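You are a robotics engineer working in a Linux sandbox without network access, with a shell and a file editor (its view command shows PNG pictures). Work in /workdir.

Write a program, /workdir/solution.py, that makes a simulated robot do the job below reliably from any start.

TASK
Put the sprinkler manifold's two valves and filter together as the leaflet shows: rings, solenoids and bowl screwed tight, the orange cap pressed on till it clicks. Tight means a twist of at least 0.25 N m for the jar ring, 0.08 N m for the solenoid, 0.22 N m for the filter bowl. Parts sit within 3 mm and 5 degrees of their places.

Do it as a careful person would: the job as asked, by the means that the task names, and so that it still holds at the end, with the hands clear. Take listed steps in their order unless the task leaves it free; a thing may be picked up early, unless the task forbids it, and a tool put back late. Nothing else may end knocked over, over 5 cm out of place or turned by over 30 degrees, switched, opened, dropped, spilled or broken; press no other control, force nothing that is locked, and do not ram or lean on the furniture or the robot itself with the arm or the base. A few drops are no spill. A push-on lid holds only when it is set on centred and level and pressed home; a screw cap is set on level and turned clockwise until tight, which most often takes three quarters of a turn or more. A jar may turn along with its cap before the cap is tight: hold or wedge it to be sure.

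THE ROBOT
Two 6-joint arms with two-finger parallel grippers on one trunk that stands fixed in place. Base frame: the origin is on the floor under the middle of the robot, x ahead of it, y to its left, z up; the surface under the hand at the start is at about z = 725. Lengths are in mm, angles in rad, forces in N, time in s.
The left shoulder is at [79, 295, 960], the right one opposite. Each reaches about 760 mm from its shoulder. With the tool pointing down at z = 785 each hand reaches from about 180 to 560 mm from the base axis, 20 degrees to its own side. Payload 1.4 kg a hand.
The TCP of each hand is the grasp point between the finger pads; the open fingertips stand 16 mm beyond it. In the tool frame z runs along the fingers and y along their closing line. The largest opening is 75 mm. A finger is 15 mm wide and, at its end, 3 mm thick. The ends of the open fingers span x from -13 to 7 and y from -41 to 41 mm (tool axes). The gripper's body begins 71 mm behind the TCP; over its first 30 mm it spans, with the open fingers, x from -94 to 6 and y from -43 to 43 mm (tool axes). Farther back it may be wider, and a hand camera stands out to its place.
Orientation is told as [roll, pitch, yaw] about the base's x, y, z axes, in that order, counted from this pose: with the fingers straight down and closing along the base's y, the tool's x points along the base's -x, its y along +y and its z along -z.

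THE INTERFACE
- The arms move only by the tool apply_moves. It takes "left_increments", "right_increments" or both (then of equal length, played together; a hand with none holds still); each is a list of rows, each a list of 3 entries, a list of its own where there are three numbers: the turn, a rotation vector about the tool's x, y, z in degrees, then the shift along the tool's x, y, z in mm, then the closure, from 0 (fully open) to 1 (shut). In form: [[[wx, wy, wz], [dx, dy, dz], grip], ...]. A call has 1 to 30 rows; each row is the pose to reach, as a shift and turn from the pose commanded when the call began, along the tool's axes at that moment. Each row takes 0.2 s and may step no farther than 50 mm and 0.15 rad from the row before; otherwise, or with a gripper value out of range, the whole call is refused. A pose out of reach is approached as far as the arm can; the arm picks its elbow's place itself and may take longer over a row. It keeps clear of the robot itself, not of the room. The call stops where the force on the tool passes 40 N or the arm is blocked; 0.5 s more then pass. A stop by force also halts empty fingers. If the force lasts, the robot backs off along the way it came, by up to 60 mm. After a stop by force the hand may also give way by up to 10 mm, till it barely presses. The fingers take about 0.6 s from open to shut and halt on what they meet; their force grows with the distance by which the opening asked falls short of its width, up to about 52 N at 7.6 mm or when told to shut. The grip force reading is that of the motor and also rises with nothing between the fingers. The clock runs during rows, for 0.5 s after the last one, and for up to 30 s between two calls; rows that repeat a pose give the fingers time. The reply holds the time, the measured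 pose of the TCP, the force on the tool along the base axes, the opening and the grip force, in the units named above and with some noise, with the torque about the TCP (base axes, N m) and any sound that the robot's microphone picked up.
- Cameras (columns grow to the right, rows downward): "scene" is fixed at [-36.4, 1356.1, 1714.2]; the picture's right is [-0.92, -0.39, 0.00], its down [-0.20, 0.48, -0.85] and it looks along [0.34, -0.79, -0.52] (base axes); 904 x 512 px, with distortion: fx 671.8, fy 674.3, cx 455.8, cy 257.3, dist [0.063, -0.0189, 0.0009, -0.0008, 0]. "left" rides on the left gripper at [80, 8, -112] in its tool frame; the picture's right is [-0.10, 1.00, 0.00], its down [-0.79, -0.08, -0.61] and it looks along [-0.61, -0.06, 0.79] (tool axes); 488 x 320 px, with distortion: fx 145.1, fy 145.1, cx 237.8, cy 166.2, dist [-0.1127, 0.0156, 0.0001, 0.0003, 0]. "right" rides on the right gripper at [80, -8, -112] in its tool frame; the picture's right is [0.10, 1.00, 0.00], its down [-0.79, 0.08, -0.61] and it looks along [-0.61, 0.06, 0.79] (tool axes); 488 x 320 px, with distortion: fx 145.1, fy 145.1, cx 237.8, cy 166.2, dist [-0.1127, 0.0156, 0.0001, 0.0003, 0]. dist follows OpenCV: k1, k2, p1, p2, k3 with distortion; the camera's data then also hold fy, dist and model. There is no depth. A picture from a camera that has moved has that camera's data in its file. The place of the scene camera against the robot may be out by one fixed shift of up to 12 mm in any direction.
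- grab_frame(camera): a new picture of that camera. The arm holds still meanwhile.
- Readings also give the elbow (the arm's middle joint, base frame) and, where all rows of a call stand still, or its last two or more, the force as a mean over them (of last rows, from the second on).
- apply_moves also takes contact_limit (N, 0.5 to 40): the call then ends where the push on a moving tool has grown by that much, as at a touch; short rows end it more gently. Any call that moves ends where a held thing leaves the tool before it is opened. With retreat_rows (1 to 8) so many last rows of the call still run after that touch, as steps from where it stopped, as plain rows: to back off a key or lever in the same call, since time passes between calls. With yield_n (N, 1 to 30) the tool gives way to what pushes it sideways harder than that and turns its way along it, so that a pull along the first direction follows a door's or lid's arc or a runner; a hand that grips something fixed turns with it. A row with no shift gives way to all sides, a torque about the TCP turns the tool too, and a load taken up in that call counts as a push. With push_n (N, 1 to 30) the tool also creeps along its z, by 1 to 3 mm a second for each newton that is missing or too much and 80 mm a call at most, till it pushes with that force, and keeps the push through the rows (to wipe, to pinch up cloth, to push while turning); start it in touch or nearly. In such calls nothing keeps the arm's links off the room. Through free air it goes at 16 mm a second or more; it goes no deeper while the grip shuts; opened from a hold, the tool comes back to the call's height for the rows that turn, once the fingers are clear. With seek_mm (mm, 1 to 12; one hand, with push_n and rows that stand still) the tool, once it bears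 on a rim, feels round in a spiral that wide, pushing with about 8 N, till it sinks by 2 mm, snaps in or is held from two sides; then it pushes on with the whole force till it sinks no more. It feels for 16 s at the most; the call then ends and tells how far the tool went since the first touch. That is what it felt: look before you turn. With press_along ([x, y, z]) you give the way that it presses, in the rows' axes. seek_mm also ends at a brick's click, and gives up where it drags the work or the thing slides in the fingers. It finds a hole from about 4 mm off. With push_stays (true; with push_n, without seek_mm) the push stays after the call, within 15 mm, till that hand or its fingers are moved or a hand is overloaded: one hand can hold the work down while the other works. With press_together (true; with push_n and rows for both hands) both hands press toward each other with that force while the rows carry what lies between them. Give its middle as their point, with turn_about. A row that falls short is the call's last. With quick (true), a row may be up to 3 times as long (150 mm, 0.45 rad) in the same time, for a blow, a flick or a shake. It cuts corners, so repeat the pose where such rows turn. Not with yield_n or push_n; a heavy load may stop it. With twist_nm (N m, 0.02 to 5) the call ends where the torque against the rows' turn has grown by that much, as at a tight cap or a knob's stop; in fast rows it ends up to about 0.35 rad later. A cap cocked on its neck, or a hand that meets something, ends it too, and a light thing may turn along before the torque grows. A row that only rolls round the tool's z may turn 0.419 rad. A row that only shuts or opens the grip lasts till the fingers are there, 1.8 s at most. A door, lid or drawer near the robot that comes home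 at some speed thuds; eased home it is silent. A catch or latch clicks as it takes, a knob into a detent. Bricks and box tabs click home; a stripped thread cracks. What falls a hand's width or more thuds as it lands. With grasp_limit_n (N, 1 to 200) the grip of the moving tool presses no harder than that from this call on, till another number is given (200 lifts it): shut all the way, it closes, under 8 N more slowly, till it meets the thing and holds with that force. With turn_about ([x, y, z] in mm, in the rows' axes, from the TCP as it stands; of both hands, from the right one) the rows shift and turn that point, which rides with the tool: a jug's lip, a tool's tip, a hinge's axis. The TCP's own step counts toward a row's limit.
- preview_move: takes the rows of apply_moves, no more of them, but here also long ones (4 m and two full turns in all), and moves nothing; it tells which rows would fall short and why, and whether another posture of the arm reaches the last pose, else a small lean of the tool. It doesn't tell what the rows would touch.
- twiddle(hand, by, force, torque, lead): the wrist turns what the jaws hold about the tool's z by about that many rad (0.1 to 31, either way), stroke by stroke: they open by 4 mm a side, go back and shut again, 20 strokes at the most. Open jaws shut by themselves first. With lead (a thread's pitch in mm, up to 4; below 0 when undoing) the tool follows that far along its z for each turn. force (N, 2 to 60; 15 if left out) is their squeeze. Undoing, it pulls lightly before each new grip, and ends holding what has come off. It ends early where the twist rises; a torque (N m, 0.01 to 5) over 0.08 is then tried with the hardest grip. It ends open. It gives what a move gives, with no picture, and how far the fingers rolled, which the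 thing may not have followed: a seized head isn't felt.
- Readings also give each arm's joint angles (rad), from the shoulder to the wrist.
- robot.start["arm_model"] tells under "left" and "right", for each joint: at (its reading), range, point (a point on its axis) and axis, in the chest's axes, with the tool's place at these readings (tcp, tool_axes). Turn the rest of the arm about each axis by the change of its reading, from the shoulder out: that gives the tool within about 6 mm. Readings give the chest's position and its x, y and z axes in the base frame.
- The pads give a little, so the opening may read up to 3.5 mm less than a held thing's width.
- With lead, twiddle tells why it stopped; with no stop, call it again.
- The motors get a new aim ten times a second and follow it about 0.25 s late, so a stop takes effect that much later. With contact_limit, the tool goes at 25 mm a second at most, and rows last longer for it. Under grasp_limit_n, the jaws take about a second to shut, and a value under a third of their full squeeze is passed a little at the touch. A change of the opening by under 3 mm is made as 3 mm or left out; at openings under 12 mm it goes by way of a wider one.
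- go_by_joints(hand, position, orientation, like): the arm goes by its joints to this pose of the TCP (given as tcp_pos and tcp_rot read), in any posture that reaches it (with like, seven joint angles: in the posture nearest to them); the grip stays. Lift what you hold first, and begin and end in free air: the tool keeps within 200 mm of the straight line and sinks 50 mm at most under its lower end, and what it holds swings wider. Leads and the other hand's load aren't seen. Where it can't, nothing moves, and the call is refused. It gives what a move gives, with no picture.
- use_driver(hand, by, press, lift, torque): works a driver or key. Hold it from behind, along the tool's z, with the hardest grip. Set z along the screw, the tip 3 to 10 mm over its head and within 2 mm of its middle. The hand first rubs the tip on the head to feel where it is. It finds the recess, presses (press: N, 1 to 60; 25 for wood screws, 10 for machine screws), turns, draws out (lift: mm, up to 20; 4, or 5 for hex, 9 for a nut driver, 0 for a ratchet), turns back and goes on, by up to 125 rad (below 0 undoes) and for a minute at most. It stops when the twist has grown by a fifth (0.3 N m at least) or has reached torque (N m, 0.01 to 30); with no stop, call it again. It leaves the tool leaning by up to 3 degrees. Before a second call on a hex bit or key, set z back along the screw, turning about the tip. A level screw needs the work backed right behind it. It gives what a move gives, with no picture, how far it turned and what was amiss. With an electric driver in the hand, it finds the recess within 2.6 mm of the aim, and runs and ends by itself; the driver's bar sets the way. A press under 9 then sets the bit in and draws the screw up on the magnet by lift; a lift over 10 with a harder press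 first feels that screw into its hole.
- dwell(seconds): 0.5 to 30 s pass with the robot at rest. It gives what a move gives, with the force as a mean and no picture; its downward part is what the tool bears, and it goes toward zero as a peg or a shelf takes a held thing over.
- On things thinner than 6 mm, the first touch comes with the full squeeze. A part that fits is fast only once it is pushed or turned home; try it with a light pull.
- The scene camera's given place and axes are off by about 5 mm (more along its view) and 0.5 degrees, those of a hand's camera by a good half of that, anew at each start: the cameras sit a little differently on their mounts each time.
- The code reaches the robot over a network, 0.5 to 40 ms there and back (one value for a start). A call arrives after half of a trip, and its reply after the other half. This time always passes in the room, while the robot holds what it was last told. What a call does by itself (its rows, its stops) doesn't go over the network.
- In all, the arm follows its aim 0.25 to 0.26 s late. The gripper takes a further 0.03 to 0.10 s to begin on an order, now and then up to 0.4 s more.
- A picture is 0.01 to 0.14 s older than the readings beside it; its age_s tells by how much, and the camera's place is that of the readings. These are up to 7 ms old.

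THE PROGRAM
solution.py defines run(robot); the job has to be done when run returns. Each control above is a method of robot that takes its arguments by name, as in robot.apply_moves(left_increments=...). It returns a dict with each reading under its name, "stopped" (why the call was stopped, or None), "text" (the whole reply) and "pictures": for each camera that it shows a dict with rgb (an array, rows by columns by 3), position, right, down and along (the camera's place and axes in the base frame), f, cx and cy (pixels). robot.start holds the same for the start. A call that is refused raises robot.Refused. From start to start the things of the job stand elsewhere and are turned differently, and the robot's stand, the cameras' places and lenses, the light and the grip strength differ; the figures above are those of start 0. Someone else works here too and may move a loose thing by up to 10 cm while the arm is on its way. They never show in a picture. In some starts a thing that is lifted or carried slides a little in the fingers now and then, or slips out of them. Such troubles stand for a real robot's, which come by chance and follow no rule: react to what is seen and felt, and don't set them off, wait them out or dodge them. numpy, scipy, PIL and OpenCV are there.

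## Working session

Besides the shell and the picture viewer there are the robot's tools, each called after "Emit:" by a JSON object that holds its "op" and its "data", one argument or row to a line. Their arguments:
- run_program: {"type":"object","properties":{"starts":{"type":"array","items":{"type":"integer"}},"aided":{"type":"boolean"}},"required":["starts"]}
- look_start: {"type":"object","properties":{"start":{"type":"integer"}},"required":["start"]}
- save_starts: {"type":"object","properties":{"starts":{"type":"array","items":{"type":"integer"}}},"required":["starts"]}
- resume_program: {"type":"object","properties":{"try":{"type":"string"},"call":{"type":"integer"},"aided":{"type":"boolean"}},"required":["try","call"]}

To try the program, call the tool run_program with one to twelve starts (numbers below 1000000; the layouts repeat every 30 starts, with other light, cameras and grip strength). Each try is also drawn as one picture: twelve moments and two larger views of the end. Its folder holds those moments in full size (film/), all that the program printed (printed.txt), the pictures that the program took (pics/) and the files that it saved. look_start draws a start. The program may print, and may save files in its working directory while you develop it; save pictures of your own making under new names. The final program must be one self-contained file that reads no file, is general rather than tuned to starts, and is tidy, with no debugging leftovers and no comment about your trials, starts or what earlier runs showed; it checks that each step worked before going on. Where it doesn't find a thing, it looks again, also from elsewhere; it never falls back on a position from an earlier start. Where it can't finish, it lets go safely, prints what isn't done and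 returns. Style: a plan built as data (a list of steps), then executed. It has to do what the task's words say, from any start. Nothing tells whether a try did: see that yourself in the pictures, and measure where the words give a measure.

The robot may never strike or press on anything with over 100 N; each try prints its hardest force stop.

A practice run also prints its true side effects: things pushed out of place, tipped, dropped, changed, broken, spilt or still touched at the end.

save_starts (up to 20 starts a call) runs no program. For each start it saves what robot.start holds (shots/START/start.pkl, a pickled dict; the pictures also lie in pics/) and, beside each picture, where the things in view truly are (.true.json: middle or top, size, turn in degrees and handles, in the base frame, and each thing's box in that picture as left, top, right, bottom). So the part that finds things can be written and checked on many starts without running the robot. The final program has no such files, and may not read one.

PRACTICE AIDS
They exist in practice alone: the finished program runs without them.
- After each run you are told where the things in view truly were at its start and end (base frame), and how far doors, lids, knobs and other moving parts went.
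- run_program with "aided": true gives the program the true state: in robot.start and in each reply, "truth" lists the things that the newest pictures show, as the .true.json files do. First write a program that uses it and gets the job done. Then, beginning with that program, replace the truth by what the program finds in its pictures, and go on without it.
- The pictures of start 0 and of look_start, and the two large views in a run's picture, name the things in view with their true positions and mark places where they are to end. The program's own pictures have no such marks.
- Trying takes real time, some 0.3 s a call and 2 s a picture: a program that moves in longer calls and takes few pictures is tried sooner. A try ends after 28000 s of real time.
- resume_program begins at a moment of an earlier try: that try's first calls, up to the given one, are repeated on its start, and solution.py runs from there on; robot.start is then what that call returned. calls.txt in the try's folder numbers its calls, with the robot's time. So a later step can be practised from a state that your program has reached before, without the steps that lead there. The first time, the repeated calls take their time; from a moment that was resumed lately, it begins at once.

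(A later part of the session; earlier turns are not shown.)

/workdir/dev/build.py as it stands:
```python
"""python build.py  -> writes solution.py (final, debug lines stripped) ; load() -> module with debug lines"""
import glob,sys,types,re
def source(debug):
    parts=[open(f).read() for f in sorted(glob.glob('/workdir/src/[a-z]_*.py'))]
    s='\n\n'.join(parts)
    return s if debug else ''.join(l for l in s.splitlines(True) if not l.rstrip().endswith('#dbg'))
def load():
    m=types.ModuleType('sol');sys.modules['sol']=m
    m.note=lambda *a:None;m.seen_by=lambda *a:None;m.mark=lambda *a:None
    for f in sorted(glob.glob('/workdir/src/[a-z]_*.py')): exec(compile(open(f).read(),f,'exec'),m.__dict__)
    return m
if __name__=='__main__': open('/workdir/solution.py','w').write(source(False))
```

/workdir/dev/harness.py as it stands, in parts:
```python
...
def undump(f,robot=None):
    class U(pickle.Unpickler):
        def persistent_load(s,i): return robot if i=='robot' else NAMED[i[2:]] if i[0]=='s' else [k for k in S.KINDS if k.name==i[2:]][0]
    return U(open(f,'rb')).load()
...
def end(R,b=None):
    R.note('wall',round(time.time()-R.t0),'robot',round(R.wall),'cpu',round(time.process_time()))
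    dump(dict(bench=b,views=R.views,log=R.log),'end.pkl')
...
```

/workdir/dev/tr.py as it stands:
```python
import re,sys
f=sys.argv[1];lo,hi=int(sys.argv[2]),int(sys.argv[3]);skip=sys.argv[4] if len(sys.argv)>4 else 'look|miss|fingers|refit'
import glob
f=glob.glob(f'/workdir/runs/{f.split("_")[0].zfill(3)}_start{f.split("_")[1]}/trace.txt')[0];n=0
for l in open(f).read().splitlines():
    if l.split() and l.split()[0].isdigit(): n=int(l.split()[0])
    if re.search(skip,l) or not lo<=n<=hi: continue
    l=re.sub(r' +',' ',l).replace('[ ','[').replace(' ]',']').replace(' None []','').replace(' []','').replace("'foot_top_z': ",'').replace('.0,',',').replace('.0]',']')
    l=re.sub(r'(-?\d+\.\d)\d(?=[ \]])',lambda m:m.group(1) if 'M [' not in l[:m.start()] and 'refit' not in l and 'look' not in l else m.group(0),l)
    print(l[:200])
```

```bash
cd /workdir/dev; ls ../runs/011_start60/pics | sed -n '1,6p'; python - <<'EOF'
from harness import *
for run in ['011_start60','011_start0','011_start90','011_start120']:
    L=undump(f'/workdir/runs/{run}/end.pkl')['log'];base=set(L[0])|set(L[2])|set(L[3])
    for r in L:
        x={k:r[k] for k in r if k not in base and 'joints allow' not in k}
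        if x or r['stopped']: print(run,r['n'],x,r['stopped'],r['text'][:0])
    if run=='011_start60': print(L[-1]['text'][-500:])
EOF
python tr.py 11_60 274 282 'xxx' | cut -c1-170 | head -12
```

```text
000_left.json
000_left.png
000_right.json
000_right.png
000_scene.json
000_scene.png
011_start60 5 {'taken': ''} None 
011_start60 7 {'taken': ''} None 
011_start60 9 {'taken': ''} None 
011_start60 11 {'taken': ''} None 
011_start60 13 {'taken': ''} None 
011_start60 15 {'taken': ''} None 
011_start60 17 {'taken': ''} None 
011_start60 20 {'taken': ''} None 
011_start60 22 {'taken': ''} None 
011_start60 24 {'taken': ''} None 
011_start60 26 {'taken': ''} None 
011_start60 28 {'taken': ''} None 
011_start60 30 {'taken': ''} None 
011_start60 32 {'taken': ''} None 
011_start60 35 {'taken': ''} None 
011_start60 37 {'left_mean force': [-0.94, -0.27, 1.64], 'right_mean force': [3.01, -1.61, 0.36]} None 
011_start60 38 {'taken': ''} None 
011_start60 42 {'taken': ''} None 
011_start60 43 {'taken': ''} None 
011_start60 49 {'taken': ''} None 
011_start60 50 {'taken': ''} None 
011_start60 60 {'taken': ''} None 
011_start60 61 {'taken': ''} None 
011_start60 63 {'left_mean force': [-4.63, 2.24, 0.76], 'right_mean force': [-1.84, -0.33, 0.22]} None 
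011_start60 65 {'taken': ''} None 
011_start60 66 {'taken': ''} None 
011_start60 69 {'taken': ''} None 
011_start60 72 {'left_mean force': [-0.03, 0.01, 0.62], 'right_mean force': [2.4, -1.03, 0.15]} None 
011_start60 73 {'taken': ''} None 
011_start60 77 {'taken': ''} None 
011_start60 78 {'taken': ''} None 
011_start60 84 {'taken': ''} None 
011_start60 85 {'taken': ''} None 
011_start60 94 {'taken': ''} None 
011_start60 95 {'taken': ''} None 
011_start60 97 {'left_mean force': [2.23, -0.69, 1.0], 'right_mean force': [0.2, 0.32, 0.15]} None 
011_start60 99 {'taken': ''} None 
011_start60 100 {'taken': ''} None 
011_start60 103 {'taken': ''} None 
011_start60 105 {'left_mean force': [-1.44, 0.08, 2.45], 'right_mean force': [2.92, -1.26, 0.06]} None 
011_start60 106 {'taken': ''} None 
011_start60 110 {'taken': ''} None 
011_start60 111 {'taken': ''} None 
011_start60 114 {'taken': ''} None 
011_start60 115 {'taken': ''} None 
011_start60 124 {'taken': ''} None 
011_start60 125 {'taken': ''} None 
011_start60 127 {'left_mean force': [-0.97, 0.53, 0.99], 'right_mean force': [2.05, 0.6, 0.94]} None 
011_start60 129 {'taken': ''} None 
011_start60 130 {'taken': ''} None 
011_start60 133 {'taken': ''} None 
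011_start60 135 {'left_mean force': [4.41, 0.0, 1.03], 'right_mean force': [0.65, -0.24, -0.83]} None 
011_start60 136 {'taken': ''} None 
011_start60 140 {'taken': ''} None 
011_start60 141 {'taken': ''} None 
011_start60 147 {'taken': ''} None 
011_start60 148 {'taken': ''} None 
011_start60 158 {'taken': ''} None 
011_start60 159 {'taken': ''} None 
011_start60 164 {'left_mean force': [1.47, -0.59, 1.84], 'right_mean force': [3.45, -1.47, -0.04]} None 
011_start60 166 {'taken': ''} None 
011_start60 170 {'left_mean force': [-1.33, 0.73, 2.16], 'right_mean force': [1.91, -0.77, -0.02]} None 
011_start60 176 {'left_mean force': [5.18, -0.71, -0.23], 'right_mean force': [1.45, -0.76, 0.11]} None 
011_start60 177 {'taken': ''} None 
011_start60 180 {'left_mean force': [-6.85, 5.55, 0.89], 'right_mean force': [1.05, -0.31, -0.21]} None 
011_start60 186 {'left_mean force': [-2.38, 0.3, 1.05], 'right_mean force': [0.55, -0.25, 0.04]} None 
011_start60 187 {'taken': ''} None 
011_start60 190 {'left_mean force': [2.31, -0.76, 0.08], 'right_mean force': [0.67, -0.43, -0.13]} None 
011_start60 196 {'left_mean force': [3.64, -1.38, -1.1], 'right_mean force': [0.53, -0.28, 0.01]} None 
011_start60 197 {'taken': ''} None 
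011_start60 200 {'left_mean force': [-3.55, 2.89, 0.08], 'right_mean force': [0.35, -0.02, -0.06]} None 
011_start60 206 {'left_mean force': [-3.23, 0.48, 1.34], 'right_mean force': [0.34, -0.13, -0.15]} None 
011_start60 207 {'taken': ''} None 
011_start60 210 {'left_mean force': [1.25, -0.42, -0.19], 'right_mean force': [0.32, -0.08, -0.08]} None 
011_start60 216 {'left_mean force': [0.25, -0.29, -0.12], 'right_mean force': [0.29, -0.39, 0.03]} None 
011_start60 217 {'taken': ''} None 
011_start60 220 {'left_mean force': [-1.98, 2.3, 0.5], 'right_mean force': [0.18, -0.11, 0.02]} None 
011_start60 226 {'left_mean force': [-1.8, 0.07, 0.44], 'right_mean force': [0.35, 0.17, -0.11]} None 
011_start60 227 {'taken': ''} None 
011_start60 230 {'left_mean force': [-0.44, 0.57, 0.14], 'right_mean force': [0.02, -0.03, -0.11]} None 
011_start60 236 {'left_mean force': [1.08, -0.33, 0.39], 'right_mean force': [0.11, 0.22, 0.09]} None 
011_start60 237 {'taken': ''} None 
011_start60 239 {'taken': ''} None 
011_start60 242 {'taken': ''} None 
011_start60 244 {'left_mean force': [2.44, 0.79, 0.37], 'right_mean force': [-1.42, -1.06, 1.84]} None 
011_start60 245 {'taken': ''} None 
011_start60 249 {'taken': ''} None 
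011_start60 250 {'taken': ''} None 
011_start60 256 {'taken': ''} None 
011_start60 257 {'taken': ''} None 
011_start60 267 {'taken': ''} None 
011_start60 268 {'taken': ''} None 
011_start60 270 {'left_mean force': [-0.82, -0.11, 0.62], 'right_mean force': [0.07, 0.42, 0.81]} None 
011_start60 272 {'taken': ''} None 
011_start60 273 {'taken': ''} None 
011_start60 277 {'taken': ''} None 
011_start60 279 {'left_mean force': [-1.17, 0.61, 1.54], 'right_mean force': [2.7, -1.07, 0.14]} None 
011_start60 280 {'taken': ''} None 
011_start60 282 {'stopped in row 7 (left hand)': 'the held thing left the tool; the commanded pose is now the measured one'} stopped in row 7 (left hand): the held thing left the tool; the commanded pose is now the measured one 
5, -0.405]
right_wrist_force: [0.3, -0.5, -0.7]
right_moment: [-0.01, -0.01, -0.01]
right_opening: 20.5
right_gripper_force: 0.1
right_joint angles: [-0.443, 0.309, 0.0, 1.635, 1.215, 1.552, -0.037]
right_elbow: [151.0, -343.2, 1211.2]
left joints allow a turn about the tool's z of: [1.047, -3.142]
chest position: [0.1, 0.1, 960.1]
chest axes: [[1.0, 0.0, 0.0], [0.0, 1.0, 0.0], [0.0, 0.0, 1.0]]
stopped in row 7 (left hand): the held thing left the tool; the commanded pose is now the measured one
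011_start0 5 {'taken': ''} None 
011_start0 7 {'taken': ''} None 
011_start0 9 {'taken': ''} None 
011_start0 11 {'taken': ''} None 
011_start0 13 {'taken': ''} None 
011_start0 15 {'taken': ''} None 
011_start0 17 {'taken': ''} None 
011_start0 20 {'taken': ''} None 
011_start0 22 {'taken': ''} None 
011_start0 24 {'taken': ''} None 
011_start0 26 {'taken': ''} None 
011_start0 28 {'taken': ''} None 
011_start0 30 {'taken': ''} None 
011_start0 32 {'taken': ''} None 
011_start0 35 {'taken': ''} None 
011_start0 37 {'left_mean force': [-1.81, 0.29, 2.87], 'right_mean force': [2.8, -1.07, 0.23]} None 
011_start0 38 {'taken': ''} None 
011_start0 42 {'taken': ''} None 
011_start0 43 {'taken': ''} None 
011_start0 49 {'taken': ''} None 
011_start0 50 {'taken': ''} None 
011_start0 59 {'taken': ''} None 
011_start0 60 {'taken': ''} None 
011_start0 62 {'left_mean force': [-0.33, 0.0, 1.41], 'right_mean force': [-1.32, -0.29, 0.46]} None 
011_start0 64 {'taken': ''} None 
011_start0 65 {'taken': ''} None 
011_start0 68 {'taken': ''} None 
011_start0 71 {'left_mean force': [-6.29, -0.34, 2.51], 'right_mean force': [0.94, -0.49, -0.96]} None 
011_start0 72 {'taken': ''} None 
011_start0 76 {'taken': ''} None 
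011_start0 77 {'taken': ''} None 
011_start0 83 {'taken': ''} None 
011_start0 84 {'taken': ''} None 
011_start0 90 {'taken': ''} None 
011_start0 91 {'taken': ''} None 
011_start0 96 {'left_mean force': [-0.13, -0.1, 1.11], 'right_mean force': [3.55, -1.64, 0.33]} None 
011_start0 98 {'taken': ''} None 
011_start0 102 {'left_mean force': [-3.41, 2.25, 0.42], 'right_mean force': [1.71, -0.89, -0.3]} None 
011_start0 108 {'left_mean force': [0.83, 0.0, 1.04], 'right_mean force': [1.35, -0.61, 0.01]} None 
011_start0 109 {'taken': ''} None 
011_start0 113 {'left_mean force': [0.08, 0.36, -0.08], 'right_mean force': [0.63, -0.41, -0.13]} None 
011_start0 119 {'left_mean force': [0.48, -0.14, -0.69], 'right_mean force': [0.43, -0.4, -0.19]} None 
011_start0 120 {'taken': ''} None 
011_start0 124 {'left_mean force': [-3.91, 3.29, -0.39], 'right_mean force': [0.45, -0.2, -0.08]} None 
011_start0 130 {'left_mean force': [-3.47, 0.65, 0.08], 'right_mean force': [0.28, -0.17, -0.25]} None 
011_start0 131 {'taken': ''} None 
011_start0 135 {'left_mean force': [4.78, -3.58, 0.24], 'right_mean force': [0.33, -0.11, -0.07]} None 
011_start0 141 {'left_mean force': [-1.49, 0.52, 0.9], 'right_mean force': [0.08, -0.11, -0.16]} None 
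011_start0 142 {'taken': ''} None 
011_start0 145 {'left_mean force': [-5.15, 4.52, 0.36], 'right_mean force': [0.09, -0.08, -0.21]} None 
011_start0 151 {'left_mean force': [-0.78, 0.22, 0.87], 'right_mean force': [-0.11, -0.41, -0.33]} None 
011_start0 152 {'taken': ''} None 
011_start0 156 {'left_mean force': [-3.66, 2.98, 0.78], 'right_mean force': [0.06, -0.1, 0.0]} None 
011_start0 162 {'left_mean force': [-1.87, 0.32, 0.71], 'right_mean force': [-0.08, 0.16, -0.06]} None 
011_start0 163 {'taken': ''} None 
011_start0 167 {'left_mean force': [-0.39, 0.91, 0.14], 'right_mean force': [0.14, -0.23, -0.05]} None 
011_start0 173 {'left_mean force': [-3.15, 0.38, 1.32], 'right_mean force': [-0.2, -0.21, -0.12]} None 
011_start0 174 {'taken': ''} None 
011_start0 176 {'taken': ''} None 
011_start0 179 {'taken': ''} None 
011_start0 181 {'left_mean force': [2.65, 0.88, 0.07], 'right_mean force': [-0.28, 0.19, 1.58]} None 
011_start0 182 {'taken': ''} None 
011_start0 186 {'taken': ''} None 
011_start0 187 {'taken': ''} None 
011_start0 192 {'taken': ''} None 
011_start0 193 {'taken': ''} None 
011_start0 203 {'taken': ''} None 
011_start0 204 {'taken': ''} None 
011_start0 206 {'left_mean force': [2.67, 0.25, 0.67], 'right_mean force': [-0.79, -0.47, 0.39]} None 
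011_start0 208 {'taken': ''} None 
011_start0 209 {'taken': ''} None 
011_start0 213 {'taken': ''} None 
011_start0 216 {'left_mean force': [2.43, -1.73, 1.32], 'right_mean force': [2.23, -0.9, -0.22]} None 
011_start0 217 {'taken': ''} None 
011_start0 222 {'taken': ''} None 
011_start0 223 {'taken': ''} None 
011_start0 229 {'taken': ''} None 
011_start0 230 {'taken': ''} None 
011_start0 240 {'taken': ''} None 
011_start0 241 {'taken': ''} None 
011_start0 246 {'left_mean force': [-1.76, 1.42, -0.47], 'right_mean force': [-0.82, 0.29, -0.86]} None 
011_start0 248 {'taken': ''} None 
011_start0 252 {'left_mean force': [-4.62, 4.13, 1.27], 'right_mean force': [-0.02, -0.19, -0.44]} None 
011_start0 258 {'left_mean force': [-5.23, 0.72, 1.3], 'right_mean force': [-0.07, 0.0, -0.33]} None 
011_start0 259 {'taken': ''} None 
011_start0 263 {'left_mean force': [-0.89, 0.79, 0.72], 'right_mean force': [0.06, -0.16, -0.05]} None 
011_start0 269 {'left_mean force': [3.12, -0.61, 0.57], 'right_mean force': [0.14, 0.09, 0.05]} None 
011_start0 270 {'taken': ''} None 
011_start0 274 {'left_mean force': [-1.46, 1.33, 0.64], 'right_mean force': [0.1, -0.23, 0.08]} None 
011_start0 280 {'left_mean force': [1.21, -0.57, 0.11], 'right_mean force': [0.11, -0.13, 0.05]} None 
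011_start0 281 {'taken': ''} None 
011_start0 285 {'left_mean force': [-4.07, 3.93, 1.16], 'right_mean force': [0.14, -0.05, -0.07]} None 
011_start0 291 {'left_mean force': [0.35, -0.1, 0.51], 'right_mean force': [-0.07, -0.23, 0.09]} None 
011_start0 292 {'taken': ''} None 
011_start0 295 {'left_mean force': [-0.83, 1.0, 0.79], 'right_mean force': [-0.01, 0.07, -0.15]} None 
011_start0 301 {'left_mean force': [2.73, -0.41, -0.25], 'right_mean force': [0.11, -0.32, 0.21]} None 
011_start0 302 {'taken': ''} None 
011_start0 305 {'left_mean force': [1.71, -1.4, -0.8], 'right_mean force': [0.01, -0.22, -0.13]} None 
011_start0 311 {'left_mean force': [1.34, -0.73, -0.28], 'right_mean force': [-0.08, 0.05, -0.14]} None 
011_start0 312 {'taken': ''} None 
011_start0 316 {'left_mean force': [-2.6, 2.14, 1.23], 'right_mean force': [0.01, 0.0, -0.12]} None 
011_start0 322 {'left_mean force': [0.51, -0.3, 0.18], 'right_mean force': [-0.15, -0.32, -0.18]} None 
011_start0 323 {'taken': ''} None 
011_start0 325 {'taken': ''} None 
011_start90 5 {'taken': ''} None 
011_start90 7 {'taken': ''} None 
011_start90 9 {'taken': ''} None 
011_start90 11 {'taken': ''} None 
011_start90 13 {'taken': ''} None 
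011_start90 15 {'taken': ''} None 
011_start90 17 {'taken': ''} None 
011_start90 20 {'taken': ''} None 
011_start90 22 {'taken': ''} None 
011_start90 24 {'taken': ''} None 
011_start90 26 {'taken': ''} None 
011_start90 28 {'taken': ''} None 
011_start90 30 {'taken': ''} None 
011_start90 32 {'taken': ''} None 
011_start90 34 {'taken': ''} None 
011_start90 37 {'left_mean force': [1.02, 0.28, -0.27], 'right_mean force': [-0.55, -0.1, 0.23]} None 
011_start120 5 {'taken': ''} None 
011_start120 7 {'taken': ''} None 
011_start120 9 {'taken': ''} None 
011_start120 11 {'taken': ''} None 
011_start120 13 {'taken': ''} None 
011_start120 15 {'taken': ''} None 
011_start120 17 {'taken': ''} None 
011_start120 20 {'taken': ''} None 
011_start120 22 {'taken': ''} None 
011_start120 24 {'taken': ''} None 
011_start120 26 {'taken': ''} None 
011_start120 28 {'taken': ''} None 
011_start120 30 {'taken': ''} None 
011_start120 32 {'taken': ''} None 
011_start120 34 {'taken': ''} None 
011_start120 38 {'left_mean force': [0.85, 0.19, -0.07], 'right_mean force': [-6.54, -1.0, 0.89]} None 
011_start120 39 {'taken': ''} None 
011_start120 43 {'taken': ''} None 
011_start120 46 {'left_mean force': [0.37, -0.21, -0.04], 'right_mean force': [-1.97, -1.83, 1.49]} None 
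011_start120 48 {'taken': ''} None 
011_start120 50 {'taken': ''} None 
011_start120 53 {'taken': ''} None 
011_start120 55 {'left_mean force': [0.2, 0.02, 2.19], 'right_mean force': [-1.62, 1.02, -0.24]} None 
011_start120 56 {'taken': ''} None 
011_start120 60 {'taken': ''} None 
011_start120 61 {'taken': ''} None 
011_start120 65 {'taken': ''} None 
011_start120 66 {'taken': ''} None 
011_start120 76 {'taken': ''} None 
011_start120 77 {'taken': ''} None 
011_start120 82 {'left_mean force': [3.24, -0.57, -0.61], 'right_mean force': [2.87, -1.57, 0.42]} None 
011_start120 84 {'taken': ''} None 
011_start120 88 {'left_mean force': [-0.49, 0.07, 1.48], 'right_mean force': [1.67, -0.94, -0.11]} None 
011_start120 94 {'left_mean force': [6.93, 0.58, -0.34], 'right_mean force': [1.14, -0.47, -0.36]} None 
011_start120 95 {'taken': ''} None 
011_start120 98 {'left_mean force': [-1.88, 0.91, 1.99], 'right_mean force': [0.94, -0.67, -0.37]} None 
011_start120 104 {'left_mean force': [5.82, 0.71, 0.35], 'right_mean force': [0.82, 0.02, -0.43]} None 
011_start120 105 {'taken': ''} None 
011_start120 109 {'left_mean force': [1.97, -1.37, 1.53], 'right_mean force': [0.54, -0.44, -0.15]} None 
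011_start120 115 {'left_mean force': [3.34, 0.73, -0.37], 'right_mean force': [0.39, -0.33, -0.36]} None 
011_start120 116 {'taken': ''} None 
011_start120 119 {'left_mean force': [-5.76, 3.51, 1.0], 'right_mean force': [0.27, -0.15, -0.02]} None 
011_start120 125 {'left_mean force': [7.25, 0.31, -0.96], 'right_mean force': [0.2, -0.18, -0.07]} None 
011_start120 126 {'taken': ''} None 
011_start120 130 {'left_mean force': [-2.98, 1.99, 0.68], 'right_mean force': [0.25, -0.16, -0.07]} None 
011_start120 136 {'left_mean force': [7.4, 0.25, -0.32], 'right_mean force': [0.32, 0.27, 0.1]} None 
011_start120 137 {'taken': ''} None 
011_start120 140 {'left_mean force': [-2.87, 1.57, 0.68], 'right_mean force': [0.2, -0.17, -0.24]} None 
011_start120 146 {'left_mean force': [0.05, 0.22, 0.99], 'right_mean force': [0.35, 0.16, -0.12]} None 
011_start120 147 {'taken': ''} None 
011_start120 150 {'left_mean force': [3.7, -1.99, 0.91], 'right_mean force': [0.07, -0.07, -0.04]} None 
011_start120 156 {'left_mean force': [2.27, 0.63, 0.94], 'right_mean force': [0.36, -0.14, 0.07]} None 
011_start120 157 {'taken': ''} None 
011_start120 159 {'taken': ''} None 
011_start120 161 {'taken': ''} None 
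011_start120 166 {'left_mean force': [0.77, -1.0, 0.9], 'right_mean force': [0.16, -0.11, -0.04]} None 
011_start120 167 {'taken': ''} None 
011_start120 171 {'taken': ''} None 
011_start120 172 {'taken': ''} None 
011_start120 176 {'taken': ''} None 
011_start120 177 {'taken': ''} None 
011_start120 187 {'taken': ''} None 
011_start120 188 {'taken': ''} None 
011_start120 190 {'left_mean force': [-1.46, 0.09, 1.59], 'right_mean force': [-1.81, -0.55, 0.07]} None 
011_start120 192 {'taken': ''} None 
011_start120 193 {'taken': ''} None 
274 CHECKPOINT plunger 274
274 plan solenoid 0.3 [('left', 70, 19.7, [-0, 0, 1, 624.1, 53.9, 820.5])]
277 look left share 0.53 blur 1.19 step [-0.5 -0.41 0.07 -0.16 -1.67 -1.93] man [-0.02 0.11 -0.03]
277 refit solenoid 6 [-0.06 0. -0.08 0.16 -0.3 0.03] 0.49
278 miss [0.2 -0.0 -0.1 1.1 0.1 -0.3]
279 shut 25.1 25.1 25.5
280 look left share 0.51 blur 0.8 step [-0. 0.11 -0.14 -0.95 -0.73 0.01] man [-0.03 0.08 -0.]
280 refit solenoid 1 [-0.03 -0. 0.09 -1.53 -0.08 0.01] 0.38
282 stopped left stopped in row 7 (left hand): the held thing left the tool; the commanded pose is now the measured one
282 Traceback (most recent call last):
 File "solution.py", line 12, in run
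 part,leg,w,goal=bring(R,b,k,port,sweep=4*sc)
```

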